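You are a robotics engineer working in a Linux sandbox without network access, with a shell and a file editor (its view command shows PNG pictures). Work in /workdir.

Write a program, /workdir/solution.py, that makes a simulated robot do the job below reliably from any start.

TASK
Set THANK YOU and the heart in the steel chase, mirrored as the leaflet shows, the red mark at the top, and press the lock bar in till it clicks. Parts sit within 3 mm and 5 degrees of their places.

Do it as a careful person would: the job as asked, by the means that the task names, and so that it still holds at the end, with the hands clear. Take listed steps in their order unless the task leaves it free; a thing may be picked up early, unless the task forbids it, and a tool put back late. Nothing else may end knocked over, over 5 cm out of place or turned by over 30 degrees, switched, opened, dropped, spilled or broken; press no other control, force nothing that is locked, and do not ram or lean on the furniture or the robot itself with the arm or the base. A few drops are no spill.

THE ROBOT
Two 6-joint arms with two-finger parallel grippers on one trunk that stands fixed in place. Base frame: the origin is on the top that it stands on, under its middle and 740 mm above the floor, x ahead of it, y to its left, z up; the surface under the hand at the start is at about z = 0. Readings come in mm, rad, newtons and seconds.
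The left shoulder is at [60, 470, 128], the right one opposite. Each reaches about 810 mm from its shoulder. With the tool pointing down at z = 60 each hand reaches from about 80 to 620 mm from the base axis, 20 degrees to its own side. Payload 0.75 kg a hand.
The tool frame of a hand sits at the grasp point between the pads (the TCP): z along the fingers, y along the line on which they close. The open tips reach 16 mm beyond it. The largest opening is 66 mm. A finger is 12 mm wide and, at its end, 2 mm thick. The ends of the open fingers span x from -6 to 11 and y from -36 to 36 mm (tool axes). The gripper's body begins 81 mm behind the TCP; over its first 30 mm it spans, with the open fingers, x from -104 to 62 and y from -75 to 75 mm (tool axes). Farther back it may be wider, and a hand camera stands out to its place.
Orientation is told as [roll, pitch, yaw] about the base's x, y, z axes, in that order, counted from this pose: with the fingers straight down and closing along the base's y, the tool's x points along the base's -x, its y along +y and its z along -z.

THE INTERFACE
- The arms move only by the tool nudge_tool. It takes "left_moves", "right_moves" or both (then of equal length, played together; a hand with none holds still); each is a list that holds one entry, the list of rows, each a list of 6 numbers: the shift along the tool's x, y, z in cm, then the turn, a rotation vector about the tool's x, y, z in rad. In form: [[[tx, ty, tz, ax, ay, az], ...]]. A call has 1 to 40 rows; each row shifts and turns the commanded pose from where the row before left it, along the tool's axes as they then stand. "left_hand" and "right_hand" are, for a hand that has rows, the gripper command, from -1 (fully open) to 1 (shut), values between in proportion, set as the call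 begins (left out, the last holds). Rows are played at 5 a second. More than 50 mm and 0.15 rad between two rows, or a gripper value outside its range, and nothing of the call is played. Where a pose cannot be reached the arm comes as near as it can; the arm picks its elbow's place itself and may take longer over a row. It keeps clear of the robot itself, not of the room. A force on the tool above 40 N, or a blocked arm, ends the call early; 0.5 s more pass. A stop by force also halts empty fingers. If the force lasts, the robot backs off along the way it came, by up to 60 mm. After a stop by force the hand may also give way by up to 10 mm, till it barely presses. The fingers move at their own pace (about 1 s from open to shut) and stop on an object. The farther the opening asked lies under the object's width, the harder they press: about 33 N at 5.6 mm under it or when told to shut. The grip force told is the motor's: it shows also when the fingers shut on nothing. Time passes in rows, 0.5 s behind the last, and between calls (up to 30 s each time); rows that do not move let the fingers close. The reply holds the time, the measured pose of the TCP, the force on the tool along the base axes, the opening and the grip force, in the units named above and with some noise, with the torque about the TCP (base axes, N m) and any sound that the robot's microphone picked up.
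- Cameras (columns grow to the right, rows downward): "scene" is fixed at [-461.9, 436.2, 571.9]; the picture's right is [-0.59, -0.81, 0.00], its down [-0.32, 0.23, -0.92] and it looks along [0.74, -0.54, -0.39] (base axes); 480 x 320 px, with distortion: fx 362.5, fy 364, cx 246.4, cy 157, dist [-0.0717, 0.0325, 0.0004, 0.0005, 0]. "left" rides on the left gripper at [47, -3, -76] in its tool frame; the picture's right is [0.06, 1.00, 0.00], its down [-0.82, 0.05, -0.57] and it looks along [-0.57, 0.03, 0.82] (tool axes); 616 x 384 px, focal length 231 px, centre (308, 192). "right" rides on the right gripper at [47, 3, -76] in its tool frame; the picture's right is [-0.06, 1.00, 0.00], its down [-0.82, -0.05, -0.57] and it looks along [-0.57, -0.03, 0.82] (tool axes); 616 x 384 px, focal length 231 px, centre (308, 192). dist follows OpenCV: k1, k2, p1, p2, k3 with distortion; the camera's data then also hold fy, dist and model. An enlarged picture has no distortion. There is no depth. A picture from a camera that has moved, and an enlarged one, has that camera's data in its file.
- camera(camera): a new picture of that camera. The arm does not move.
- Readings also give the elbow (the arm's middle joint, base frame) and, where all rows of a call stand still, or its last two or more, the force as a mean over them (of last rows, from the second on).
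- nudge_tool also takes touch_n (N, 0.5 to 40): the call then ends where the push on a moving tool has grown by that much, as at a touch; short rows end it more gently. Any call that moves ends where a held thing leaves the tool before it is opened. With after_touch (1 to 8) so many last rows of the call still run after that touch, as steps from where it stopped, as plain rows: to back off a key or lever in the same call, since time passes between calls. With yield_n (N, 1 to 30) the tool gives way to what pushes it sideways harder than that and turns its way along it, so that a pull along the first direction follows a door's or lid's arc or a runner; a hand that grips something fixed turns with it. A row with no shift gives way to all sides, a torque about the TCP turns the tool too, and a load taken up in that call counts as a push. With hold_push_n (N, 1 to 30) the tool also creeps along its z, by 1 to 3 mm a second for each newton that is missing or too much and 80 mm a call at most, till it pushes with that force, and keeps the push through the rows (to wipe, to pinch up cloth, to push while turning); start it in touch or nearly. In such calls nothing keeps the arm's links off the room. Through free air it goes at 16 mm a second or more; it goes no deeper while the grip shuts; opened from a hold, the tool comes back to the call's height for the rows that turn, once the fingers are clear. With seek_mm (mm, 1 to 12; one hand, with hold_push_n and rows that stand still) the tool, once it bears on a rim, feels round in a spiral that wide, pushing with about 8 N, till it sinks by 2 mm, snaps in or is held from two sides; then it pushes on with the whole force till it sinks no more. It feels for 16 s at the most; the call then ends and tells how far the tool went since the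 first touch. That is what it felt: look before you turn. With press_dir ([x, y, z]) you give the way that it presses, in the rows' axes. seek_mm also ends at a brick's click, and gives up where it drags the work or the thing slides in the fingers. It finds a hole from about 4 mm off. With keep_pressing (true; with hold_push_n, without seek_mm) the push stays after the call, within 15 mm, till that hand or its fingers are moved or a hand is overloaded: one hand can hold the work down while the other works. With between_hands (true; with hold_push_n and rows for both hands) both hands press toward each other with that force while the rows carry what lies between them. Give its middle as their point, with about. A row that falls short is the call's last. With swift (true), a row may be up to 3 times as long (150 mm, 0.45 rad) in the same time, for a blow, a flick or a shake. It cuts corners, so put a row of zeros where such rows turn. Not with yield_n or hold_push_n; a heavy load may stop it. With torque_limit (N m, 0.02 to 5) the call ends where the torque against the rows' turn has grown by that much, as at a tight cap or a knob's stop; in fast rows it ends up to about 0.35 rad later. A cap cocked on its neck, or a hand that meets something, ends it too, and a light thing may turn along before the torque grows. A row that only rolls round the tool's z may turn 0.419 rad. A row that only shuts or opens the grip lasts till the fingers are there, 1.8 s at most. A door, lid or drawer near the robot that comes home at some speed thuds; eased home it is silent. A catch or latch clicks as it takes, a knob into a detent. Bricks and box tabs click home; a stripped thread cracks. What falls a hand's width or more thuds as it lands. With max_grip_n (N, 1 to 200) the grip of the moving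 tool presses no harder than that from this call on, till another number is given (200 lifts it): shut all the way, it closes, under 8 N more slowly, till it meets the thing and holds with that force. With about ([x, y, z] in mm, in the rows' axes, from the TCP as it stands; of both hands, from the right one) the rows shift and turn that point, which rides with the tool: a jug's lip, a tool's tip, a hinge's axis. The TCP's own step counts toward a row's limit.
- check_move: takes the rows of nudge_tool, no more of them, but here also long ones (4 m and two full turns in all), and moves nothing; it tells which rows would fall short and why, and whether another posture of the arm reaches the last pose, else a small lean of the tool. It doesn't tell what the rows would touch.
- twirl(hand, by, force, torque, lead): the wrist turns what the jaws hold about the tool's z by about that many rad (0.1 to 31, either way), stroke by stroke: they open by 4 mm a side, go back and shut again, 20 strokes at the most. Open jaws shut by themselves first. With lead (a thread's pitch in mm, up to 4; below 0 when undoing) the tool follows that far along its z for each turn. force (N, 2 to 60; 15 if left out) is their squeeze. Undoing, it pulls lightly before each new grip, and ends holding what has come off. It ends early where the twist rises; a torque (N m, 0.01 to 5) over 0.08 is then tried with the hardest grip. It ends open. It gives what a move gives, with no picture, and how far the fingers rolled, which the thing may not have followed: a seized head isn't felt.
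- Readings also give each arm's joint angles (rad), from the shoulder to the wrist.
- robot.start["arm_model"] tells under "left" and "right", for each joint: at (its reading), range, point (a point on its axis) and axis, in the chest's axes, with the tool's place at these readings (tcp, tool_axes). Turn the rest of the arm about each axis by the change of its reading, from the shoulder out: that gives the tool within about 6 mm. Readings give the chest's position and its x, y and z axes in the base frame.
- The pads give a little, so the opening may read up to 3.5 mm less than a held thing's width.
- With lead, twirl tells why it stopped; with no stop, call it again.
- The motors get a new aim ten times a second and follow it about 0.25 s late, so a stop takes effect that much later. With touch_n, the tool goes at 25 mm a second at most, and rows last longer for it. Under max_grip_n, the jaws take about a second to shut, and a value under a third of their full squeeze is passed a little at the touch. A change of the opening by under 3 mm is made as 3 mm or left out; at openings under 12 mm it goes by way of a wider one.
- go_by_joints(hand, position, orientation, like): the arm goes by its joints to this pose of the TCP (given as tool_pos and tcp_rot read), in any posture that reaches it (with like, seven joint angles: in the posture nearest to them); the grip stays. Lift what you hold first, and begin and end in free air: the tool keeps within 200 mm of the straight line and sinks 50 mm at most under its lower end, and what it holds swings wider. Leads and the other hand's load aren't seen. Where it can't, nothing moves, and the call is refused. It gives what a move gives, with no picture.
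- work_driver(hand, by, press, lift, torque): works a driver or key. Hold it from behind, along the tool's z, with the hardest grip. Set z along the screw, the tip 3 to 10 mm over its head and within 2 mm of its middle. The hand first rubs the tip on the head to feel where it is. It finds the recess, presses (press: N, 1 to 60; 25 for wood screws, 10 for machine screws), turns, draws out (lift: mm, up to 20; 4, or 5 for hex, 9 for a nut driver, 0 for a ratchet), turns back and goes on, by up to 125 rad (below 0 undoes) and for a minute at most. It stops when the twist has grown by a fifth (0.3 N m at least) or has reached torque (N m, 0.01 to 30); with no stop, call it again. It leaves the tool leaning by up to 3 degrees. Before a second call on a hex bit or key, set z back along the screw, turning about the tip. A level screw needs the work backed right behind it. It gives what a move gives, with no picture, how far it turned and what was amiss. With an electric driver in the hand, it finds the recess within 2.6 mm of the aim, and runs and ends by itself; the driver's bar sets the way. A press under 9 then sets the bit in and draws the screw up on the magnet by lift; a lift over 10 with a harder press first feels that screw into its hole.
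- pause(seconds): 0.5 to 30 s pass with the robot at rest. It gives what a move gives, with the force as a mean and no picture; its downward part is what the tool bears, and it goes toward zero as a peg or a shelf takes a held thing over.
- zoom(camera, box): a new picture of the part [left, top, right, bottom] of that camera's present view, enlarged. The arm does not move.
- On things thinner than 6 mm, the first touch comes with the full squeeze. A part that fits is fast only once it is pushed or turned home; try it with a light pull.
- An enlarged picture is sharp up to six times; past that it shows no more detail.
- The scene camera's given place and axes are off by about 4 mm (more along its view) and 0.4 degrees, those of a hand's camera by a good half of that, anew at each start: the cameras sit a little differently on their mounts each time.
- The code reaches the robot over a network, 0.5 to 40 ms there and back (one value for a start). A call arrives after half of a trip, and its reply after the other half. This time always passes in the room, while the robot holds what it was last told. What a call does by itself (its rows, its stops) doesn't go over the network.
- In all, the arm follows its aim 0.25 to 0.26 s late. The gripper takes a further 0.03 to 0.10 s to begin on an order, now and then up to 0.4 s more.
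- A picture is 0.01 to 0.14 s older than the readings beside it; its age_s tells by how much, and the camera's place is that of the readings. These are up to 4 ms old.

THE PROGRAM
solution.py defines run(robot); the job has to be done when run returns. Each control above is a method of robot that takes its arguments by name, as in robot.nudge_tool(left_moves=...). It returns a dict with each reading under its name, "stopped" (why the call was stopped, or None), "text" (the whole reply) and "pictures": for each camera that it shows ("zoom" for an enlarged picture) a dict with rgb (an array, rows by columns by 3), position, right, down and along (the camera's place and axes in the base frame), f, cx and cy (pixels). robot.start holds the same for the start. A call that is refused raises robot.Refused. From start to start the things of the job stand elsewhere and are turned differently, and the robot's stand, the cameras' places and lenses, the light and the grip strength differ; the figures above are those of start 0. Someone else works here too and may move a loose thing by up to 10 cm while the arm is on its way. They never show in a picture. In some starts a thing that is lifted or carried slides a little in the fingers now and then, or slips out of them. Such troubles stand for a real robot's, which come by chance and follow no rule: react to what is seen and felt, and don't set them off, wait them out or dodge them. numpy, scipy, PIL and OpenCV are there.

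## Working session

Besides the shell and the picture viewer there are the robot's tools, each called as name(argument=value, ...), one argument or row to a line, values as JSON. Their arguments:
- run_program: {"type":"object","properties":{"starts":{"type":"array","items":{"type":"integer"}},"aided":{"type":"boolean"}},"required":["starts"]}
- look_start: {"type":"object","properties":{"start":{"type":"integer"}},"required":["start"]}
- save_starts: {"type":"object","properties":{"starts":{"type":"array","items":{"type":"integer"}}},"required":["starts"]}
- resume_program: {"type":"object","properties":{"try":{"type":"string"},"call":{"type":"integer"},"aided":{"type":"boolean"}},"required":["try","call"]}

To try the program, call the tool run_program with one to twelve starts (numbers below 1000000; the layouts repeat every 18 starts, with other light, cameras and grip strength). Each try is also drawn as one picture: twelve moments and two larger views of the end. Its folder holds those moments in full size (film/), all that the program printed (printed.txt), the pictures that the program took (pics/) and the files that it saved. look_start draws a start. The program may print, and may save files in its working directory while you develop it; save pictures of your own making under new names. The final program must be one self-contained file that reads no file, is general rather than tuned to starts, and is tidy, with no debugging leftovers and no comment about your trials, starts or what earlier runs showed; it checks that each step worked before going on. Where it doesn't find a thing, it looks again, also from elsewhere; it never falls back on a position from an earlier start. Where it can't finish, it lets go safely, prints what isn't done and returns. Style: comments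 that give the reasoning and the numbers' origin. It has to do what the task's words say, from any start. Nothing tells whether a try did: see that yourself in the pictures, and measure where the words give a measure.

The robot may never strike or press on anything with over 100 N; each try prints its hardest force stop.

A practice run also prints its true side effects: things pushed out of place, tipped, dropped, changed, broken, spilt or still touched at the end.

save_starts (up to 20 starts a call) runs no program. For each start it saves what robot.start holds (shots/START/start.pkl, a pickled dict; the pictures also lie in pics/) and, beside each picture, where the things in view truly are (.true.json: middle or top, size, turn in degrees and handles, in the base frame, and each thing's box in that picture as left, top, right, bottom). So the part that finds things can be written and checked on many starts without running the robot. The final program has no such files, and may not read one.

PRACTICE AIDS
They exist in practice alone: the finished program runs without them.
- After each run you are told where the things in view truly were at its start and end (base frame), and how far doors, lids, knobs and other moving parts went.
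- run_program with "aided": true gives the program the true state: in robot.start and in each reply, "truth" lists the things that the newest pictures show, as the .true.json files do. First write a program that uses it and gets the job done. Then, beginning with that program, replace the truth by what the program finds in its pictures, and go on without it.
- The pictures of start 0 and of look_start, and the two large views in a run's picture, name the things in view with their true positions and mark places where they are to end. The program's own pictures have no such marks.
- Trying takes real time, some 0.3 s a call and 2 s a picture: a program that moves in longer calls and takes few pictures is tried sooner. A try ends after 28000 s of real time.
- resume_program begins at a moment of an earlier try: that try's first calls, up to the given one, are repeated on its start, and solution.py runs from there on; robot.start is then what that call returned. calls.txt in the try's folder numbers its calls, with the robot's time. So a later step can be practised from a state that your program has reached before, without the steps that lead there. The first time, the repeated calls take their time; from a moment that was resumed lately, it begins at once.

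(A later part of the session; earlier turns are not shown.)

run_program(
  starts=[1,2,3,4],
  aided=true,
)

```text
start 1: the program ran to its end; ended at 510 s after 218 calls; force stops 0; side effects: ty t is still touched; picture: runs/011_start1/film.png
truly, at the start (base frame, mm): letter h block middle [389.0, 187.0, 21.0], turned 160.0 degrees; letter a block middle [228.0, -368.0, 21.0], turned -166.0 degrees; letter n block middle [305.0, 104.0, 21.0], turned 132.0 degrees; letter k block middle [183.0, -139.0, 21.0], turned 55.0 degrees; letter y block middle [185.0, 277.0, 21.0], turned 46.0 degrees; letter o block middle [184.0, 82.0, 21.0], turned 6.0 degrees; letter u block middle [266.0, -173.0, 21.0], turned 8.0 degrees; heart block middle [188.0, -224.0, 21.0], turned -116.0 degrees; spacer bar middle [471.0, 87.0, 16.0], turned -88.0 degrees; lock bar middle [427.0, -127.0, 16.0], turned 60.0 degrees; steel chase middle [285.0, 0.0, 18.0], turned -90.0 degrees; wood type board middle [360.0, 0.0, 5.0], turned -90.0 degrees; wood type leaflet middle [637.0, 0.0, 133.0], turned -90.0 degrees
truly, at the end (base frame, mm): letter t block middle [319.0, -47.0, 27.0], turned -90.0 degrees; letter h block middle [319.0, -26.0, 27.0], turned -90.0 degrees; letter a block middle [319.0, -3.0, 27.0], turned -90.0 degrees; letter n block middle [319.0, 21.0, 27.0], turned 90.0 degrees; letter k block middle [319.0, 44.0, 27.0], turned -90.0 degrees; letter y block middle [267.0, -33.0, 27.0], turned -85.0 degrees; letter o block middle [184.0, 82.0, 21.0], turned 6.0 degrees; letter u block middle [266.0, -173.0, 21.0], turned 8.0 degrees; heart block middle [188.0, -224.0, 21.0], turned -116.0 degrees; spacer bar middle [294.0, -1.0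, 22.0], turned -90.0 degrees; lock bar middle [427.0, -127.0, 16.0], turned 60.0 degrees; steel chase middle [285.0, 0.0, 18.0], turned -90.0 degrees; wood type board middle [360.0, 0.0, 5.0], turned -90.0 degrees; squishy toy middle [300.0, -741.0, 186.0]; wood type leaflet middle [637.0, 0.0, 133.0], turned -90.0 degrees; coin dish middle [450.0, -760.0, 167.0], turned 0.0 degrees
 else 'TRUE %s y%d t%d'%(t['centre'],t['yaw'],t['tilt'])
      ^^^^^^^
AttributeError: 'Job' object has no attribute 'robot'
#207 pick ('Y', 'tip [ 0.2  0.2 15.2] lean 15.1 cl [0.0, 1.0, 0.0]') 30.8 last fit 0.95 [ 0.2 -0.8 -0.2  0.   0.2 -0.1]
#209 held 0.92/214 tip [ 1.  -0.4 15. ] lean 14.3 cl [0.01, 1.0, 0.01] moved [ 0.4  0.6  0.2 -0.8  0.4  0.3] 
 #209 cal left chase False 0.49/309 innov [-0.1 -0.5 -0.1  0.  -0.  -0.1] chase [287.6   2.6   8.4] y-90.0 t0.1
#216 release Y miss [-3.1 -2.2  4.2 -0.5  0.1 -0. ] F [-1.3, -3.5, 4.0]
Traceback (most recent call last):
  File "solution.py", line 1693, in run
    try: _run(robot)
         ~~~~^^^^^^^
  File "solution.py", line 1594, in run
    job.work()
    ~~~~~~~~^^
  File "solution.py", line 1572, in work
    if self.step():
       ~~~~~~~~~^^
  File "solution.py", line 1552, in step
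    self.deliver()
    ~~~~~~~~~~~~^^
  File "solution.py", line 1437, in deliver
    self.set_in(arm, plan.goal)
    ~~~~~~~~~~~^^^^^^^^^^^^^^^^
  File "solution.py", line 1497, in set_in
    self.set[part] = inv(self.chase) @ self.release(arm, 7)
                                       ~~~~~~~~~~~~^^^^^^^^
  File "solution.py", line 1676, in release
    print(N(),'release',s.held.name,'miss',gap(arm.aim,arm.pose)*U6,'F',arm.read('wrist_force'));return _rel(s,arm,play)
                                                                                                        ~~~~^^^^^^^^^^^^
  File "solution.py", line 1427, in release
    arm.grip(opening)
    ~~~~~~~~^^^^^^^^^
  File "solution.py", line 822, in grip
    self.play([], opening, rest=3 + int(abs(opening - self.opening) / 13))
    ~~~~~~~~~^^^^^^^^^^^^^^^^^^^^^^^^^^^^^^^^^^^^^^^^^^^^^^^^^^^^^^^^^^^^^
  File "solution.py", line 1646, in g
    r=f(s,*a,**k)
  File "solution.py", line 752, in play
    self.order("nudge_tool", **{f"{self.side}_moves": [rows[first:first + 40]]}, **grip)
    ~~~~~~~~~~^^^^^^^^^^^^^^^^^^^^^^^^^^^^^^^^^^^^^^^^^^^^^^^^^^^^^^^^^^^^^^^^^^^^^^^^^^
  File "solution.py", line 673, in order
    self.reply = getattr(self.robot, control)(**arguments)
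                 ~~~~~~~~~~~~~~~~~~~~~~~~~~~~^^^^^^^^^^^^^
  File "solution.py", line 1611, in g
    r=f(**k);STATS['calls']+=1
Refused: -1.1969696969696968 is not a number from -1 to 1
{'calls': 216, 'pics': 55}

start 2: the program ran to its end; ended at 1548 s after 453 calls; force stops 0; side effects: none; picture: runs/011_start2/film.png
truly, at the start (base frame, mm): letter t block middle [291.0, 369.0, 21.0], turned -3.0 degrees; letter h block middle [451.0, -162.0, 21.0], turned -121.0 degrees; letter a block middle [221.0, -293.0, 21.0], turned 135.0 degrees; letter n block middle [318.0, 266.0, 21.0], turned 16.0 degrees; letter k block middle [150.0, -236.0, 11.0], turned -119.0 degrees; letter o block middle [260.0, 310.0, 21.0], turned -150.0 degrees; letter u block middle [148.0, 61.0, 12.0], turned 17.0 degrees; heart block middle [86.0, -64.0, 12.0], turned 73.0 degrees; spacer bar middle [425.0, 269.0, 16.0], turned 88.0 degrees; lock bar middle [316.0, -163.0, 16.0], turned 125.0 degrees; steel chase middle [285.0, 50.0, 18.0], turned -90.0 degrees; wood type board middle [360.0, 50.0, 5.0], turned -90.0 degrees; wood type leaflet middle [637.0, 50.0, 133.0], turned -90.0 degrees
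truly, at the end (base frame, mm): letter t block middle [291.0, 369.0, 21.0], turned -3.0 degrees; letter h block middle [451.0, -162.0, 21.0], turned -121.0 degrees; letter a block middle [221.0, -293.0, 21.0], turned 135.0 degrees; letter n block middle [318.0, 266.0, 21.0], turned 16.0 degrees; letter k block middle [150.0, -236.0, 11.0], turned -119.0 degrees; letter y block middle [188.0, 279.0, 21.0], turned 54.0 degrees; letter o block middle [260.0, 310.0, 21.0], turned -150.0 degrees; letter u block middle [148.0, 61.0, 12.0], turned 17.0 degrees; heart block middle [86.0, -64.0, 12.0], turned 73.0 degrees; spacer bar middle [425.0, 269.0, 16.0], turned 88.0 degrees; lock bar middle [316.0, -163.0, 16.0], turned 125.0 degrees; squishy toy middle [300.0, -691.0, 186.0]; coin dish middle [450.0, -710.0, 167.0], turned 0.0 degrees; steel chase middle [285.0, 50.0, 18.0], turned -90.0 degrees; wood type board middle [360.0, 50.0, 5.0], turned -90.0 degrees
#193 notice ['U']
#195 notice ['H']
#197 notice ['heart', 'U']
#200 notice ['spacer']
#202 notice ['Y']
#205 notice ['lock bar', 'A', 'H']
#207 notice ['lock bar', 'A']
#209 notice ['lock bar', 'H']
#212 notice ['T', 'O']
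#214 notice ['O', 'T']
#217 notice ['A', 'heart']
#220 notice ['spacer']
#225 notice ['lock bar', 'A']
#227 notice ['lock bar', 'A']
#236 notice ['heart', 'U']
#238 notice ['A', 'lock bar']
#240 notice ['heart', 'lock bar']
#242 notice ['spacer']
#244 notice ['Y', 'N', 'O']
#246 notice ['N', 'Y', 'U', 'O']
#248 notice ['heart', 'U']
#250 notice ['H', 'lock bar']
#252 notice ['heart']
#254 notice ['spacer']
#256 notice ['Y']
#258 notice ['A', 'lock bar']
#260 notice ['A']
#263 notice ['H']
#266 notice ['spacer', 'T', 'Y', 'N', 'O']
#268 notice ['T', 'Y', 'O']
#270 notice ['A']
#272 notice ['spacer', 'N']
#277 notice ['A']
#279 notice ['A']
#287 notice ['spacer', 'U']
#289 notice ['lock bar']
#291 notice ['lock bar', 'heart', 'U']
#293 notice ['N']
#295 notice ['spacer', 'N', 'O']
#297 notice ['spacer', 'Y', 'T']
#299 notice ['heart', 'U']
#301 notice ['H']
#303 notice ['heart', 'U']
#305 notice ['spacer', 'N']
#309 notice ['Y', 'T']
#313 notice ['lock bar']
#315 notice ['A', 'lock bar', 'heart']
#317 notice ['H']
#320 notice ['T', 'N']
#322 notice ['Y', 'T']
#325 notice ['A', 'heart']
#330 notice ['Y']
#333 notice ['lock bar', 'A']
#335 notice ['A']
#344 notice ['heart', 'U']
#347 notice ['lock bar']
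#349 notice ['heart', 'U']
#352 notice ['H']
#354 notice ['Y', 'O', 'T', 'N']
#356 notice ['Y', 'O']
#358 notice ['heart', 'U']
#361 notice ['H']
#363 notice ['heart']
#366 notice ['spacer', 'N']
#368 notice ['Y']
#371 notice ['lock bar', 'A']
#373 notice ['heart', 'A']
#375 notice ['lock bar', 'H']
#378 notice ['T', 'O', 'N']
#380 notice ['T', 'Y', 'O']
#383 notice ['heart']
#386 notice ['spacer', 'N']
#391 notice ['A']
#393 notice ['A']
#402 notice ['lock bar', 'U', 'H']
#404 notice ['lock bar', 'H']
#406 notice ['lock bar', 'heart']
#410 notice ['spacer', 'N']
#412 notice ['Y', 'O', 'N']
#414 notice ['U', 'heart']
#416 notice ['H']
#418 notice ['heart']
#420 notice ['spacer']
#422 notice ['Y']
#424 notice ['lock bar', 'A', 'H']
#426 notice ['lock bar', 'A']
#428 notice ['H']
#431 notice ['spacer', 'N', 'T', 'O']
#433 notice ['T', 'O', 'N', 'Y']
#437 notice ['A']
#441 notice ['spacer']
#448 notice ['A']
Not done: not found: K. Not set: T, H, A, N, K, spacer, Y, O, U, heart, lock bar; the lock bar has not clicked.
{'calls': 453, 'pics': 196}

start 3: the program ran to its end; ended at 15419 s after 4718 calls; force stops 0; side effects: none; picture: runs/011_start3/film.png
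truly, at the start (base frame, mm): letter t block middle [154.0, 220.0, 10.0], turned 45.0 degrees; letter h block middle [493.0, -2.0, 21.0], turned -174.0 degrees; letter a block middle [185.0, -332.0, 21.0], turned 88.0 degrees; letter n block middle [455.0, 55.0, 21.0], turned 156.0 degrees; letter k block middle [137.0, 142.0, 12.0], turned 120.0 degrees; letter y block middle [284.0, 232.0, 21.0], turned 91.0 degrees; letter o block middle [191.0, 88.0, 21.0], turned 172.0 degrees; letter u block middle [103.0, 14.0, 12.0], turned 93.0 degrees; spacer bar middle [414.0, 215.0, 16.0], turned -179.0 degrees; lock bar middle [495.0, -161.0, 16.0], turned 127.0 degrees; steel chase middle [285.0, 0.0, 18.0], turned -90.0 degrees; wood type board middle [360.0, 0.0, 5.0], turned -90.0 degrees; wood type leaflet middle [637.0, 0.0, 133.0], turned -90.0 degrees
truly, at the end (base frame, mm): letter t block middle [154.0, 220.0, 10.0], turned 45.0 degrees; letter h block middle [493.0, -2.0, 21.0], turned -174.0 degrees; letter n block middle [455.0, 55.0, 21.0], turned 156.0 degrees; letter k block middle [137.0, 142.0, 12.0], turned 120.0 degrees; letter y block middle [284.0, 232.0, 21.0], turned 91.0 degrees; letter o block middle [191.0, 88.0, 21.0], turned 172.0 degrees; letter u block middle [103.0, 14.0, 12.0], turned 93.0 degrees; spacer bar middle [414.0, 215.0, 16.0], turned -179.0 degrees; lock bar middle [495.0, -161.0, 16.0], turned 127.0 degrees; squishy toy middle [300.0, -741.0, 186.0]; coin dish middle [450.0, -760.0, 167.0], turned 0.0 degrees; steel chase middle [285.0, 0.0, 18.0], turned -90.0 degrees
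', 'K']
#4458 notice ['spacer', 'Y']
#4463 notice ['N', 'Y', 'O']
#4469 notice ['U', 'O']
#4471 notice ['O', 'U']
#4474 notice ['spacer']
#4477 notice ['spacer', 'Y', 'N', 'H']
#4479 notice ['O', 'N']
#4485 notice ['lock bar', 'H', 'N']
#4487 notice ['A', 'heart']
#4489 notice ['heart']
#4491 notice ['heart']
#4493 notice ['lock bar', 'H']
#4495 notice ['heart', 'A']
#4497 notice ['A']
#4499 notice ['A']
#4504 notice ['K', 'Y']
#4506 notice ['K', 'U']
#4508 notice ['K', 'O', 'heart', 'U']
#4510 notice ['K', 'O', 'U']
#4512 notice ['Y']
#4514 notice ['spacer', 'Y', 'O']
#4518 notice ['O', 'N']
#4520 notice ['Y']
#4522 notice ['heart', 'U']
#4524 notice ['heart', 'U']
#4526 notice ['spacer', 'N', 'H', 'Y']
#4528 notice ['spacer', 'N', 'lock bar', 'H']
#4532 notice ['spacer']
#4534 notice ['N', 'H', 'lock bar']
#4536 notice ['heart', 'A']
#4538 notice ['heart']
#4543 notice ['lock bar']
#4545 notice ['A']
#4553 notice ['K', 'Y']
#4561 notice ['spacer', 'O', 'K', 'Y']
#4563 notice ['U', 'K']
#4568 notice ['spacer', 'Y']
#4573 notice ['spacer', 'O', 'Y']
#4579 notice ['U', 'O']
#4581 notice ['U']
#4583 notice ['spacer']
#4585 notice ['spacer', 'N']
#4587 notice ['N', 'O']
#4593 notice ['lock bar', 'N', 'H']
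#4595 notice ['heart']
#4597 notice ['A', 'heart']
#4599 notice ['lock bar']
#4601 notice ['lock bar']
#4603 notice ['A', 'heart']
#4606 notice ['A']
#4608 notice ['lock bar']
#4610 notice ['lock bar']
#4613 notice ['Y', 'K', 'O']
#4615 notice ['K']
#4617 notice ['O', 'K', 'U']
#4619 notice ['U', 'K']
#4621 notice ['Y']
#4623 notice ['Y', 'K', 'U']
#4627 notice ['O']
#4632 notice ['U']
#4637 notice ['spacer', 'Y', 'O']
#4639 notice ['N']
#4642 notice ['O']
#4648 notice ['H', 'lock bar', 'N']
#4650 notice ['heart', 'A']
#4652 notice ['heart']
#4654 notice ['heart']
#4656 notice ['lock bar']
#4658 notice ['A', 'heart']
#4660 notice ['A', 'heart']
#4662 notice ['A']
#4667 notice ['Y', 'O', 'K']
#4669 notice ['K']
#4671 notice ['O', 'K', 'U']
#4673 notice ['U', 'K']
#4676 notice ['Y']
#4678 notice ['spacer', 'Y']
#4682 notice ['lock bar', 'O']
#4684 notice ['spacer', 'Y']
#4687 notice ['heart']
#4689 notice ['U']
#4691 notice ['spacer']
#4693 notice ['lock bar', 'H']
#4695 notice ['lock bar']
#4699 notice ['lock bar', 'H']
#4701 notice ['heart', 'A']
#4705 notice ['heart', 'A']
#4709 notice ['lock bar']
#4711 notice ['A']
Not done: not found: T. Not set: T, H, A, N, K, spacer, Y, O, U, heart, lock bar; the lock bar has not clicked.
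{'calls': 4718, 'pics': 2135}

start 4: the program ran to its end; ended at 600 s after 241 calls; force stops 0; side effects: none; picture: runs/011_start4/film.png
truly, at the start (base frame, mm): letter t block middle [190.0, 260.0, 21.0], turned -159.0 degrees; letter h block middle [448.0, -196.0, 21.0], turned 9.0 degrees; letter a block middle [115.0, -48.0, 12.0], turned -41.0 degrees; letter n block middle [442.0, -44.0, 21.0], turned -107.0 degrees; letter k block middle [293.0, -192.0, 21.0], turned -16.0 degrees; letter y block middle [187.0, 313.0, 21.0], turned 137.0 degrees; letter o block middle [216.0, 190.0, 21.0], turned 175.0 degrees; heart block middle [168.0, -315.0, 18.0], turned -165.0 degrees; spacer bar middle [433.0, 90.0, 16.0], turned 18.0 degrees; lock bar middle [337.0, -116.0, 16.0], turned -160.0 degrees; steel chase middle [285.0, 0.0, 18.0], turned -90.0 degrees; wood type board middle [360.0, 0.0, 5.0], turned -90.0 degrees; wood type leaflet middle [637.0, 0.0, 133.0], turned -90.0 degrees
truly, at the end (base frame, mm): letter t block middle [319.0, -47.0, 27.0], turned -90.0 degrees; letter h block middle [319.0, -26.0, 27.0], turned -90.0 degrees; letter a block middle [319.0, -3.0, 27.0], turned -90.0 degrees; letter n block middle [319.0, 21.0, 27.0], turned -90.0 degrees; letter k block middle [319.0, 44.0, 27.0], turned -90.0 degrees; letter y block middle [269.0, -44.0, 27.0], turned -90.0 degrees; letter o block middle [269.0, -20.0, 27.0], turned 90.0 degrees; heart block middle [167.0, -315.0, 18.0], turned -166.0 degrees; spacer bar middle [294.0, 0.0, 22.0], turned -90.0 degrees; lock bar middle [337.0, -116.0, 16.0], turned -160.0 degrees; squishy toy middle [300.0, -741.0, 186.0]; coin dish middle [450.0, -760.0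, 167.0], turned 0.0 degrees; steel chase middle [285.0, 0.0, 18.0], turned -90.0 degrees
int(N(),'close',p.name,r,mid(p,s.loose[p]),tr(s,p)))
                                                                                            ~~^^^^^
  File "solution.py", line 1653, in tr
    t=b.robot.truth.get(TN[p]);return '' if not t else 'TRUE %s y%d t%d'%(t['centre'],t['yaw'],t['tilt'])
      ^^^^^^^
AttributeError: 'Job' object has no attribute 'robot'
#240 pick None 65.6 last fit 0.89 [-0.1  0.1 -0.   0.  -0.  -0. ]
Traceback (most recent call last):
  File "solution.py", line 1647, in g
    try: show(s,r,*a,**k)
         ~~~~^^^^^^^^^^^^
  File "solution.py", line 1658, in <lambda>
    trace(Bench,'look_closely',lambda s,r,p,*a:print(N(),'close',p.name,r,mid(p,s.loose[p]),tr(s,p)))
                                                                                            ~~^^^^^
  File "solution.py", line 1653, in tr
    t=b.robot.truth.get(TN[p]);return '' if not t else 'TRUE %s y%d t%d'%(t['centre'],t['yaw'],t['tilt'])
      ^^^^^^^
AttributeError: 'Job' object has no attribute 'robot'
#240 pick None 65.6 last fit 0.89 [-0.1  0.1 -0.   0.  -0.  -0. ]
Traceback (most recent call last):
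  File "solution.py", line 1647, in g
    try: show(s,r,*a,**k)
         ~~~~^^^^^^^^^^^^
  File "solution.py", line 1658, in <lambda>
    trace(Bench,'look_closely',lambda s,r,p,*a:print(N(),'close',p.name,r,mid(p,s.loose[p]),tr(s,p)))
                                                                                            ~~^^^^^
  File "solution.py", line 1653, in tr
    t=b.robot.truth.get(TN[p]);return '' if not t else 'TRUE %s y%d t%d'%(t['centre'],t['yaw'],t['tilt'])
      ^^^^^^^
AttributeError: 'Job' object has no attribute 'robot'
#240 pick None 65.6 last fit 0.89 [-0.1  0.1 -0.   0.  -0.  -0. ]
Traceback (most recent call last):
  File "solution.py", line 1647, in g
    try: show(s,r,*a,**k)
         ~~~~^^^^^^^^^^^^
  File "solution.py", line 1658, in <lambda>
    trace(Bench,'look_closely',lambda s,r,p,*a:print(N(),'close',p.name,r,mid(p,s.loose[p]),tr(s,p)))
                                                                                            ~~^^^^^
  File "solution.py", line 1653, in tr
    t=b.robot.truth.get(TN[p]);return '' if not t else 'TRUE %s y%d t%d'%(t['centre'],t['yaw'],t['tilt'])
      ^^^^^^^
AttributeError: 'Job' object has no attribute 'robot'
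#240 pick None 65.6 last fit 0.89 [-0.1  0.1 -0.   0.  -0.  -0. ]
Not done: too many attempts. Not set: U, heart, lock bar; the lock bar has not clicked.
{'calls': 241, 'pics': 60}
```

```bash
cd /workdir; for s in 1 4; do echo == $s; grep -v -E "^  +(File|try|trace|t=b|~|\^)|Traceback|AttributeError" runs/011_start$s/printed.txt | cut -c1-250 | uniq | head -130; done
```

```text
== 1
 #1 cal left fingers True 1.00/123 innov [-0.3  2.2 -0.8  0.  -0.  -0.1] 
 #4 cal right fingers True 1.00/123 innov [ 1.1  1.6 -3.2  0.   0.   0.2] 
 #12 cal left chase True 0.91/1071 innov [ 1.1 -1.2  3.9 -0.4 -0.7  0.1] chase [283.2  -2.4   8.9] y-91.9 t0.0
 #22 cal right chase True 0.86/1056 innov [  4.9 -11.5  -3.8  -1.4   1.1   0.8] chase [286.3   2.6   8.9] y-90.9 t0.0
 #26 cal right chase True 0.79/1035 innov [ 0.6  1.2  1.6  0.2 -0.   0. ] chase [286.2   1.9   8.8] y-90.5 t0.0
#35 notice ['spacer', 'N', 'O']
#37 notice ['U', 'lock bar']
#39 notice ['O', 'N']
#41 notice ['U', 'K']
#44 notice ['spacer', 'H', 'N']
#46 notice ['lock bar']
#48 notice ['O']
#50 notice ['K']
#52 notice ['H', 'T']
#55 notice ['A', 'lock bar']
#58 notice ['Y', 'T', 'O']
#61 notice ['A', 'K', 'U', 'heart']
#61 plan T 1.7 left final tip [ 0.   0.  15.8] lean 15.0 cl [-0.0, -1.0, -0.0]
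#64 notice ['T']
#71 pick ('T', 'tip [ 0.5  0.7 15.2] lean 15.0 cl [0.0, -1.0, -0.0]') 30.9 last fit 0.99 [-0.8 -0.4 -0.7  0.2  0.5 -0.1]
#73 held 0.98/201 tip [ 1.1  0.  15. ] lean 14.9 cl [-0.0, -1.0, 0.01] moved [ 0.9  0.5  0.3 -0.1 -0.9  0.1] 
#78 release T miss [-1.8  0.4  0.9  0.3  0.5 -0.3] F [2.4, -4.8, 3.1]
#82 check T 1.00 [1.  0.7 0.1]
#82 plan H 0.5 left final tip [ 0.   0.  15.8] lean 15.0 cl [-0.0, -1.0, -0.0]
#84 notice ['H']
#91 pick ('H', 'tip [-0.4  0.3 15.3] lean 15.1 cl [-0.0, -1.0, -0.01]') 30.8 last fit 0.94 [-0.2 -0.1 -0.4 -0.2 -0.2 -0.1]
#93 held 0.94/262 tip [-0.   0.1 15.1] lean 14.5 cl [-0.0, -1.0, -0.0] moved [ 0.3  0.2  0.2 -0.6 -0.2  0. ] 
#97 release H miss [-1.8 -0.1  0.8  0.3  0.2 -0.3] F [2.8, -3.4, 5.4]
#101 check T 0.94 [ 1.1  0.8 -0. ] | H 0.94 [ 0.9  1.  -0. ]
#101 plan A 1.2 right final tip [ 0.   0.  14.5] lean 0.0 cl [-0.0, -1.0, -0.0]
#104 notice ['A']
#111 pick ('A', 'tip [-0.2  0.1 13.8] lean 0.1 cl [-0.0, -1.0, -0.0]') 30.8 last fit 0.97 [-0.   0.4  0.6 -0.2 -0.2  0. ]
#113 held 0.87/247 tip [ 0.  -0.1 13.3] lean 1.0 cl [-0.0, -1.0, -0.01] moved [ 0.1  0.   0.5 -1.   0.4  0.1] 
#118 release A miss [-1.7  2.1  2.5  0.5 -0.3  0.4] F [-2.9, -0.9, 1.3]
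#122 check T 0.84 [ 1.3  0.8 -0.2] | H 0.81 [0.8 1.  0. ] | A 0.98 [0.6 1.1 0. ]
#122 plan N 0.4 left final tip [ 0.   0.  14.5] lean 0.0 cl [-0.0, -1.0, -0.0]
#125 notice ['N']
#132 pick ('N', 'tip [ 0.1 -0.3 14.3] lean 7.4 cl [0.0, 1.0, -0.0]') 30.8 last fit 0.94 [-0.1 -1.1  0.3 -0.5 -0.5  0. ]
#134 held 0.87/262 tip [-1.  -0.2 14.4] lean 7.8 cl [0.01, 1.0, -0.01] moved [ 0.1 -1.1 -0.1  0.4 -0.5  0.3] 
#138 release N miss [-0.5  0.1  0.4 -0.   0.2  0. ] F [1.7, -2.0, 5.3]
#142 check T 0.93 [ 1.   0.9 -0.1] | H 0.83 [ 0.9  1.  -0. ] | A 0.96 [0.5 1.  0.4] | N 0.94 [0.6 1.1 0.1]
#142 plan K 1.3 right final tip [ 0.   0.  15.8] lean 15.0 cl [0.0, 1.0, 0.0]
#145 notice ['K']
#154 pick ('K', 'tip [ 0.3  0.3 15.4] lean 15.0 cl [-0.0, 1.0, 0.0]') 30.8 last fit 0.81 [ 0.2 -0.  -0.6 -0.9  0.4  0.1]
#156 held 0.83/253 tip [ 0.5  0.2 16.7] lean 14.7 cl [0.0, 1.0, 0.0] moved [ 0.1  0.2 -1.3  0.3  0.2  0.2] 
#164 release K miss [-2.2  3.4  2.7  0.6  0.1  0.2] F [-0.8, 0.5, 3.0]
#168 check T 0.91 [ 1.2  1.  -0. ] | H 1.02 [ 0.8  1.2 -0.4] | A 0.85 [0.6 1.2 0.4] | N 0.92 [0.8 1.3 0.1] | K 1.02 [ 0.1  1.1 -0.2]
#168 plan spacer 0.8 left final tip [0.  0.  8.3] lean 15.0 cl [-0.0, -1.0, -0.0]
#171 notice ['spacer']
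#178 pick ('spacer', 'tip [-0.6  0.6  7.7] lean 15.1 cl [-0.0, -1.0, -0.0]') 16.9 last fit 1.00 [-0.5 -0.3  1.7 -0.2  0.1 -0.2]
#180 held 1.00/175 tip [-0.8  0.3  7. ] lean 14.5 cl [-0.0, -1.0, -0.0] moved [-0.3  0.1  0.8 -0.6  0.  -0.1] 
 #180 cal left chase True 0.59/327 innov [-0.3 -0.5  0.  -0.1 -0.   0. ] chase [287.1   2.2   8.4] y-89.9 t0.1
#187 release spacer miss [ 1.  -0.1  0.3 -0.2 -0.   0.1] F [3.2, -6.7, 0.9]
#191 check T 0.93 [ 1.   0.8 -0.1] | H 0.91 [ 0.9  1.  -0.1] | A 0.94 [0.6 1.  0.4] | N 0.88 [0.8 1.  0.1] | K 0.97 [0.2 0.8 0. ] | spacer 1.20 [  0.  -13.2  -0.6   0.   -0.9   0.4]
#197 check T 0.91 [ 1.   1.  -0.3] | H 0.87 [ 0.9  1.  -0.1] | A 0.94 [0.7 1.  0.6] | N 0.91 [0.8 1.  0.1] | K 0.94 [0.1 1.  0. ] | spacer 0.82 [ 0.5  0.9  0.1  0.   0.3 -0.1]
#197 plan Y 0.5 left final tip [ 0.   0.  15.8] lean 15.0 cl [0.0, 1.0, 0.0]
#207 pick ('Y', 'tip [ 0.2  0.2 15.2] lean 15.1 cl [0.0, 1.0, 0.0]') 30.8 last fit 0.95 [ 0.2 -0.8 -0.2  0.   0.2 -0.1]
#209 held 0.92/214 tip [ 1.  -0.4 15. ] lean 14.3 cl [0.01, 1.0, 0.01] moved [ 0.4  0.6  0.2 -0.8  0.4  0.3] 
 #209 cal left chase False 0.49/309 innov [-0.1 -0.5 -0.1  0.  -0.  -0.1] chase [287.6   2.6   8.4] y-90.0 t0.1
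#216 release Y miss [-3.1 -2.2  4.2 -0.5  0.1 -0. ] F [-1.3, -3.5, 4.0]
    job.work()
    if self.step():
    self.deliver()
    self.set_in(arm, plan.goal)
    self.set[part] = inv(self.chase) @ self.release(arm, 7)
    print(N(),'release',s.held.name,'miss',gap(arm.aim,arm.pose)*U6,'F',arm.read('wrist_force'));return _rel(s,arm,play)
    arm.grip(opening)
    self.play([], opening, rest=3 + int(abs(opening - self.opening) / 13))
    r=f(s,*a,**k)
    self.order("nudge_tool", **{f"{self.side}_moves": [rows[first:first + 40]]}, **grip)
    self.reply = getattr(self.robot, control)(**arguments)
    r=f(**k);STATS['calls']+=1
Refused: -1.1969696969696968 is not a number from -1 to 1
{'calls': 216, 'pics': 55}
== 4
 #4 cal right fingers True 1.00/123 innov [ 2.2  2.1 -3.6  0.  -0.   0.3] 
 #10 cal right chase True 0.82/1074 innov [-1.7  0.7 -3.8 -0.5 -1.3  0.4] chase [284.9  -1.6   9. ] y-87.6 t0.0
 #22 cal left chase True 0.91/1059 innov [-5.6  6.  -3.4 -0.1  2.9  2.5] chase [283.7  -1.6   8.6] y-89.5 t0.0
 #24 cal left chase True 0.83/1050 innov [ 1.3  1.3  2.6  0.1 -0.1  0.1] chase [290.5  -5.1   8.5] y-90.3 t0.0
#33 notice ['N']
#35 notice ['lock bar']
#37 notice ['spacer']
#39 notice ['K', 'A', 'lock bar']
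#41 notice ['O']
#43 notice ['N', 'lock bar']
#45 notice ['spacer']
#47 notice ['U', 'A']
#52 notice ['K', 'lock bar']
#55 notice ['spacer', 'Y']
#58 notice ['K', 'heart', 'lock bar']
#61 notice ['O', 'Y', 'T']
#64 notice ['K', 'H']
#64 plan T 1.0 left final tip [ 0.   0.  16.4] lean 22.5 cl [0.0, 1.0, 0.0]
#67 notice ['Y', 'T']
#74 pick ('T', 'tip [-0.8  0.7 16.1] lean 15.0 cl [-0.0, 1.0, 0.0]') 30.8 last fit 0.94 [-0.3  0.  -0.1 -0.2 -0.  -0.2]
#76 held 0.84/190 tip [-0.6 -0.2 16.2] lean 14.9 cl [-0.0, 1.0, 0.01] moved [ 0.8  0.2 -0.1 -0.1  0.3 -0. ] 
#80 release T miss [-0.9  0.6  1.   0.3  0.5 -0.1] F [1.0, -3.3, 4.3]
#84 check T 1.03 [ 1.2  0.8 -0. ]
#84 plan H 0.6 right final tip [ 0.   0.  15.2] lean 7.5 cl [0.0, 1.0, 0.0]
#87 notice ['H']
#94 pick ('H', 'tip [-0.1  0.1 13.4] lean 7.6 cl [0.0, 1.0, 0.0]') 30.8 last fit 0.99 [ 0.3  0.4  0.3  0.1 -0.3  0. ]
#96 held 0.86/259 tip [-0.4  0.  13.3] lean 7.5 cl [0.0, 1.0, -0.01] moved [ 0.1 -0.3  0.1  0.2 -0.3 -0.1] 
#100 release H miss [-1.8  1.3  1.4  0.3  0.3  0.1] F [-0.3, 1.3, 12.4]
#104 check T 0.92 [ 1.4  1.  -0.1] | H 0.88 [ 1.   1.  -0.2]
#104 plan A 1.8 right final tip [ 0.   0.  16.4] lean 22.5 cl [0.0, 1.0, 0.0]
#106 notice ['A']
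#113 pick ('A', 'tip [-0.1  0.5 13.7] lean 7.7 cl [0.0, 1.0, -0.0]') 30.8 last fit 0.93 [ 0.5  0.  -0.1  0.1  0.1  0.2]
#115 held 0.80/250 tip [-0.1  0.  13. ] lean 7.5 cl [0.0, 1.0, -0.01] moved [ 0.5  0.   0.7  0.2 -0.2  0.1] 
#120 release A miss [-2.4  1.4  1.2  0.4  0.2  0.4] F [0.1, 2.1, 11.8]
#124 check T 0.90 [ 1.4  0.9 -0.1] | H 0.85 [1. 1. 0.] | A 1.02 [0.  0.7 0.6]
#124 plan N 0.7 right final tip [ 0.   0.  15.8] lean 15.0 cl [0.0, 1.0, 0.0]
#126 notice ['N']
#135 pick ('N', 'tip [ 0.7 -1.2 18.8] lean 15.2 cl [-0.0, 1.0, -0.0]') 30.8 last fit 0.82 [-0.  -0.   0.4  0.5  0.1 -0.1]
#137 held 0.84/267 tip [-2.6  0.1 18.4] lean 15.6 cl [0.0, 1.0, -0.01] moved [ 1.2  3.1  0.5 -0.4  0.2  0.1] 
#141 release N miss [-2.   3.8  3.8  0.5 -0.1  0.4] F [0.2, 2.4, 3.1]
#145 check T 0.83 [ 1.1  1.  -0.1] | H 0.98 [ 0.8  1.  -0.1] | A 0.90 [ 0.8  1.1 -0.1] | N 0.96 [ 0.4  1.  -0.1]
#145 plan K 0.7 right final tip [ 0.   0.  15.8] lean 15.0 cl [0.0, 1.0, 0.0]
#147 notice ['K']
#155 pick ('K', 'tip [-0.6 -0.7 15. ] lean 15.2 cl [-0.0, 1.0, -0.0]') 30.8 last fit 0.99 [ 1.  -0.6  0.  -1.1 -2.7 -0.4]
#157 held 0.85/244 tip [-0.5  0.1 15.6] lean 12.1 cl [0.0, 1.0, -0.01] moved [-0.6  1.  -0.6  3.2 -0.7  0.4] 
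#163 release K miss [-1.9  1.6  2.4  0.   0.1  0.3] F [-1.1, 0.7, 1.0]
#167 check T 0.86 [ 1.3  1.  -0.3] | H 0.90 [ 0.9  1.  -0.4] | A 0.89 [0.7 1.  0.7] | N 0.91 [0.9 1.1 0.2] | K 0.95 [ 0.3  1.  -0.4]
#167 plan spacer 0.6 left final tip [0.  0.  7.7] lean 7.5 cl [0.0, 1.0, 0.0]
#170 notice ['spacer']
#177 pick ('spacer', 'tip [0.4 1.  6.2] lean 7.4 cl [-0.01, 1.0, -0.0]') 16.8 last fit 1.00 [ 0.   0.3 -0.1  0.  -0.1  0.1]
#179 held 1.00/177 tip [ 0.1 -0.2  6.7] lean 7.4 cl [0.0, 1.0, 0.01] moved [ 1.2 -0.3 -0.5  0.   0.4  0.5] 
 #179 cal left chase True 0.67/372 innov [ 0.3  0.  -0.   0.  -0.  -0. ] chase [287.9  -2.    8.5] y-90.4 t0.0
#184 release spacer miss [-0.9  0.6  0.8 -0.1 -0.   0.2] F [5.0, -9.3, 1.2]
#188 check T 0.97 [ 1.1  0.9 -0.2] | H 0.84 [ 0.9  0.9 -0.1] | A 0.91 [0.6 0.9 0.7] | N 0.90 [0.8 0.9 0.1] | K 0.95 [ 0.3  0.7 -0.3] | spacer 1.20 [  0.4 -14.4  -0.9   0.   -1.1   0.2]
#195 check T 0.95 [ 1.1  0.9 -0.3] | H 0.92 [ 0.9  0.9 -0.3] | A 0.87 [0.7 0.9 0.9] | N 0.93 [0.9 1.  0.3] | K 0.91 [ 0.5  1.  -0.1] | spacer 1.04 [-0.5  1.2  1.4  0.  -0.3  0.1]
#195 plan Y 1.4 left final tip [ 0.   0.  15.8] lean 15.0 cl [-0.0, -1.0, -0.0]
#198 notice ['Y']
#207 pick ('Y', 'tip [-1.1 -0.2 16. ] lean 14.8 cl [-0.0, -1.0, -0.0]') 30.8 last fit 0.98 [-0.2 -0.4  0.   0.2  0.9 -0.3]
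#209 held 0.90/232 tip [-1.2  0.2 16.3] lean 14.6 cl [0.0, -1.0, 0.0] moved [-0.4 -0.1 -0.2 -0.2 -0.2 -0.2] 
#214 release Y miss [-1.5  0.1  1.5  0.3  0.1 -0.4] F [-0.3, -2.2, 3.2]
#218 check T 0.99 [ 1.1  0.9 -0.1] | H 0.80 [ 0.9  0.9 -0. ] | A 0.90 [0.7 1.  0.7] | N 0.96 [0.7 1.  0.2] | K 1.01 [ 0.3  1.  -0. ] | spacer 0.75 [-0.   1.  -0.3 -0.   0.2  0.1] | Y 1.10 [ 1.2  0.7 -0. ]
#218 plan O 0.1 left final tip [ 0.   0.  15.2] lean 7.5 cl [-0.0, -1.0, -0.0]
#221 notice ['O']
#228 pick ('O', 'tip [ 0.  -0.1 14.5] lean 7.4 cl [0.0, -1.0, 0.0]') 30.8 last fit 0.96 [ 0.5 -0.8  0.1  0.2 -0.4  0.2]
#231 held 0.97/270 tip [ 0.4  0.3 14.7] lean 7.1 cl [0.0, -1.0, 0.0] moved [ 0.4 -0.5 -0.1 -0.3 -0.1 -0.1] 
 #231 cal left chase True 0.58/351 innov [-0.3  0.3  0.1  0.  -0.1 -0.1] chase [287.6  -1.7   8.6] y-90.4 t0.0
#236 release O miss [-1.   1.   0.6  0.2  0.2  0.2] F [1.9, -3.3, 1.7]
#240 check T 1.00 [ 1.   0.8 -0.1] | H 0.82 [ 0.8  0.8 -0. ] | A 0.94 [0.5 0.8 0.6] | N 0.94 [0.7 0.8 0. ] | K 0.91 [0.3 0.8 0.2] | spacer 0.85 [-0.7  0.9  0.9  0.1 -0.1 -0.1] | Y 1.12 [ 0.9  0.7 -0.2] | O 1.04 [0.9 0.7 0.2]
#240 plan U 0.4 right final tip [ 0.   0.  15.2] lean 7.5 cl [-0.0, -1.0, -0.0]
#240 pick None 65.6 last fit 0.89 [-0.1  0.1 -0.   0.  -0.  -0. ]
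Not done: too many attempts. Not set: U, heart, lock bar; the lock bar has not clicked.
{'calls': 241, 'pics': 60}
```

```bash
cd /workdir; ls; wc -l src/*.py dev/*.py; cat mk.sh; cat dev/hook.py; cat dev/base.py
```

```text
ak.py
an1.py
an2.py
an3.py
an4.py
an5.py
blk.pkl
blk2.pkl
cal_bar.py
cal_bar2.py
cal_blk.py
cal_blk2.py
cal_chase.py
cal_fing.py
chase_matches.pkl
chase_poses.pkl
dev
kin.py
lib0.py
lib1.py
mk.sh
mont.py
pics
plot.py
runs
shots
solution.py
src
start0
tab.py
vis0.py
   70 src/10_frames.py
  193 src/20_shapes.py
  343 src/30_vision.py
  318 src/40_kin.py
  143 src/50_plan.py
  236 src/60_bench.py
  296 src/70_job.py
   15 dev/an_lag.py
   31 dev/base.py
   43 dev/exp1.py
   12 dev/exp2.py
   14 dev/exp3.py
   22 dev/exp4.py
   96 dev/hook.py
   32 dev/t_like.py
   18 dev/t_plan.py
   17 dev/t_start.py
   19 dev/t_survey.py
 1918 total
#!/bin/sh
cd /workdir; cat src/*.py dev/hook.py "$@" > solution.py; python3 -m pyflakes solution.py 2>/dev/null; python3 -c "import ast;ast.parse(open('solution.py').read())"


# ======== development hooks ========
import pickle, time, traceback
np.set_printoptions(suppress=True,linewidth=220,precision=1)
LOG=[];STATS=dict(calls=0,pics=0)
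class Spy:
    def __init__(s,r): s._r=r;s.start=r.start;s.Refused=r.Refused;s.truth={t['name']:t for t in r.start.get('truth',[])};s.clock=0
    def __getattr__(s,n):
        f=getattr(s._r,n)
        def g(**k):
            r=f(**k);STATS['calls']+=1
            if n in('zoom','camera'):STATS['pics']+=1
            s.clock=r.get('clock',s.clock)
            for t in r.get('truth',[]):s.truth[t['name']]=t
            ex=[l for l in r['text'].split('\n') if l and not l.startswith(('left_','right_','chest','clock','left joints','right joints'))]
            if ex and n not in('zoom','camera'):print('   [%d %s]'%(STATS['calls'],n),ex)
            s.last=r
            return r
        return g
_pic=Arm.picture
def picture(s,*a,**k):
    p=_pic(s,*a,**k);r=s.robot.last
    p.n=STATS['calls'];p.data=list(r['pictures'].values())[0]
    LOG.append(dict(kind='pic',n=p.n,h=s.side,data=p.data,q=p.motors,pose=p.pose.copy(),errors=s.errors.copy(),mount=s.given_mount,opening=s.opening,truth=dict(s.robot.truth)))
    return p
Arm.picture=picture
def yaw(M): return np.degrees(np.arctan2(M[1,0],M[0,0]))
def tilt(M): return np.degrees(np.arccos(np.clip(M[2,2],-1,1)))
def ps(M): return '%s y%.1f t%.1f'%(M[:3,3],yaw(M),tilt(M))
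U6=np.array([1,1,1,57.3,57.3,57.3])
_track=track;LAST={}
def track(pic,shape,prior,cov,others=()):
    f=_track(pic,shape,prior,cov,others);LAST['fit']=f;LAST['prior']=prior
    LOG.append(dict(kind='fit',n=getattr(pic,'n',0),name=shape.name,cam=pic.pose.copy(),prior=prior,cov=cov,pose=f.pose,score=f.score,others=[(a.name,b) for a,b in others]))
    return f
_upd=Calibration.update
def update(s,arm,pic,shape,*a):
    ok=_upd(s,arm,pic,shape,*a);f=LAST['fit']
    if not ok or f.score<0.7 or norm(gap(LAST['prior'],f.pose)[:3])>2: print(' #%d cal'%pic.n,arm.side,shape.name,ok,'%.2f/%d'%(f.score,f.seen),'innov',gap(LAST['prior'],f.pose)*U6,'' if s.first_chase is None else 'chase '+ps(s.chase))
    return ok
Calibration.update=update
def dump(): pickle.dump(LOG,open('log.pkl','wb'));print(STATS)
def trace(cls,name,show):
    f=getattr(cls,name)
    def g(s,*a,**k):
        r=f(s,*a,**k)
        try: show(s,r,*a,**k)
        except Exception: traceback.print_exc()
        return r
    setattr(cls,name,g)
TN={p:('letter %s block'%p.name.lower() if len(p.name)==1 else {'heart':'heart block','spacer':'spacer bar'}.get(p.name,p.name)) for p in PARTS}
def tr(b,p):
    t=b.robot.truth.get(TN[p]);return '' if not t else 'TRUE %s y%d t%d'%(t['centre'],t['yaw'],t['tilt'])
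def N(): return '#%d'%STATS['calls']
def gs(g): return 'tip %s lean %.1f cl %s'%(apply(g,[TIP])[0],lean_of(g)/DEG,g[:3,1].round(2).tolist())
def mid(p,M): return '%s y%.1f t%.1f'%(apply(M,[p.middle])[0],yaw(M),tilt(M))
trace(Bench,'notice',lambda s,r,pic:r and print(N(),'notice',[p.name for p in r]))
trace(Bench,'look_closely',lambda s,r,p,*a:print(N(),'close',p.name,r,mid(p,s.loose[p]),tr(s,p)))
def show_plan(s,r,p,h,rest):
    t=('plan',p.name,'%.1f'%r.cost)+(() if r.arm is None else (r.arm.side,'final' if r.final else 'stage '+ps(r.goal),gs(r.grasp)))
    if t[3:5]!=LAST.get('plan',t[:0])[3:5] or t[1]!=LAST['plan'][1]: print(N(),*t)
    LAST['plan']=t
trace(Job,'plan',show_plan)
trace(Job,'pick',lambda s,r:print(N(),'pick',s.held and (s.held.name,gs(s.grasp)),s.working.opening,'last fit %.2f'%LAST['fit'].score,gap(LAST['prior'],LAST['fit'].pose)*U6))
trace(Job,'see_held',lambda s,r,a:print(N(),'held','%.2f/%d'%(LAST['fit'].score,LAST['fit'].seen),gs(s.grasp),'moved',gap(LAST['prior'],LAST['fit'].pose)*U6,'SLID' if r[1] else ''))
trace(Job,'recover',lambda s,r:print(N(),'RECOVER',s.held and s.held.name))
_merit=merit_of;MER={}
def merit_of(pic,part,fit,others=()):
    MER[part]=m=_merit(pic,part,fit,others);return m
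def show_check(s,r):
    print(N(),'check',' | '.join('%s %.2f %s'%(p.name,MER.get(p,0),(misfit(p,m)*U6)[[0,1,5] if p.ink else slice(6)]) for p,m in s.set.items()))
trace(Bench,'check',show_check)
trace(Arm,'press',lambda s,r,**k:print(N(),'press',k,s.pose[:3,3],s.read('wrist_force'),s.reply['stopped'],s.clicked))
_rel=Job.release
def release(s,arm,play):
    print(N(),'release',s.held.name,'miss',gap(arm.aim,arm.pose)*U6,'F',arm.read('wrist_force'));return _rel(s,arm,play)
Job.release=release
VERB=[False]
def show_play(s,r,*a,**k):
    if VERB[0]: print('   ',N(),s.side[0],'aim',s.aim[:3,3],'miss',gap(s.aim,s.pose)*U6,'F',np.array(s.read('wrist_force')),'w',s.opening)
trace(Arm,'play',show_play)
def verbose(cls,name):
    f=getattr(cls,name)
    def g(*a,**k):
        VERB[0]=True
        try: return f(*a,**k)
        finally: VERB[0]=False
    setattr(cls,name,g)

_run=run
def run(robot):
    robot=Spy(robot)
    try: _run(robot)
    except Exception: traceback.print_exc(file=__import__('sys').stdout)
    dump()
import glob,pickle,time,sys,os
for f in sorted(glob.glob('/workdir/src/*.py')): exec(compile(open(f).read(),f,'exec'))
np.set_printoptions(suppress=True,linewidth=200,precision=2)
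P={p.name:p for p in PARTS}
TN={('letter %s block'%p.name.lower() if len(p.name)==1 else {'heart':'heart block','spacer':'spacer bar'}.get(p.name,p.name)):p for p in PARTS}
def camT(c): return frame(squared(np.stack([c['right'],c['down'],c['along']],1)),c['position'])
def overlay(im,pic,shape,pose,others=(),col=(255,255,0),label=None):
    e=edges_in_view(pic,shape,pose,others)
    if not len(e): return im
    for d in (-.33,0,.33):
        px=pic.project(apply(pose,e[:,:3]+d*shape.spacing*e[:,3:6]))
        for x,y in np.round(px).astype(int):
            if 0<=x<im.shape[1] and 0<=y<im.shape[0]: im[y,x]=col
    if label: cv2.putText(im,label,(int(np.clip(px[:,0].max(),0,540)),int(np.clip(px[:,1].min(),10,380))),0,0.4,col,1)
    return im
def maskline(im,pic):
    cs,_=cv2.findContours(pic.mask,cv2.RETR_LIST,cv2.CHAIN_APPROX_NONE);cv2.drawContours(im,cs,-1,(255,0,255),1);return im
def sheet(ims,out,cols=3,scale=1):
    h,w=ims[0].shape[:2];W=np.zeros((h*((len(ims)+cols-1)//cols),w*cols,3),np.uint8)
    for k,i in enumerate(ims):W[h*(k//cols):h*(k//cols)+i.shape[0],w*(k%cols):w*(k%cols)+i.shape[1]]=i
    cv2.imwrite(out,cv2.resize(W,None,fx=scale,fy=scale,interpolation=cv2.INTER_AREA)[...,::-1])
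def yaw(M): return np.degrees(np.arctan2(M[1,0],M[0,0]))
def tilt(M): return np.degrees(np.arccos(np.clip(M[2,2],-1,1)))
def load(run):
    return pickle.load(open('/workdir/runs/%s/log.pkl'%run,'rb'))
def mkpic(e,pose=None):
    pose=e['pose'] if pose is None else pose
    mount=nudged(e['mount'],e['errors'][8:])
    tool=pose@inv(mount)
    p=Picture(e['data'],e['q'],pose,[apply(tool,finger_hull(e['opening'],s)) for s in (1,-1)]);p.rgb=e['data']['rgb'];p.n=e['n'];p.tool=tool
    return p
```

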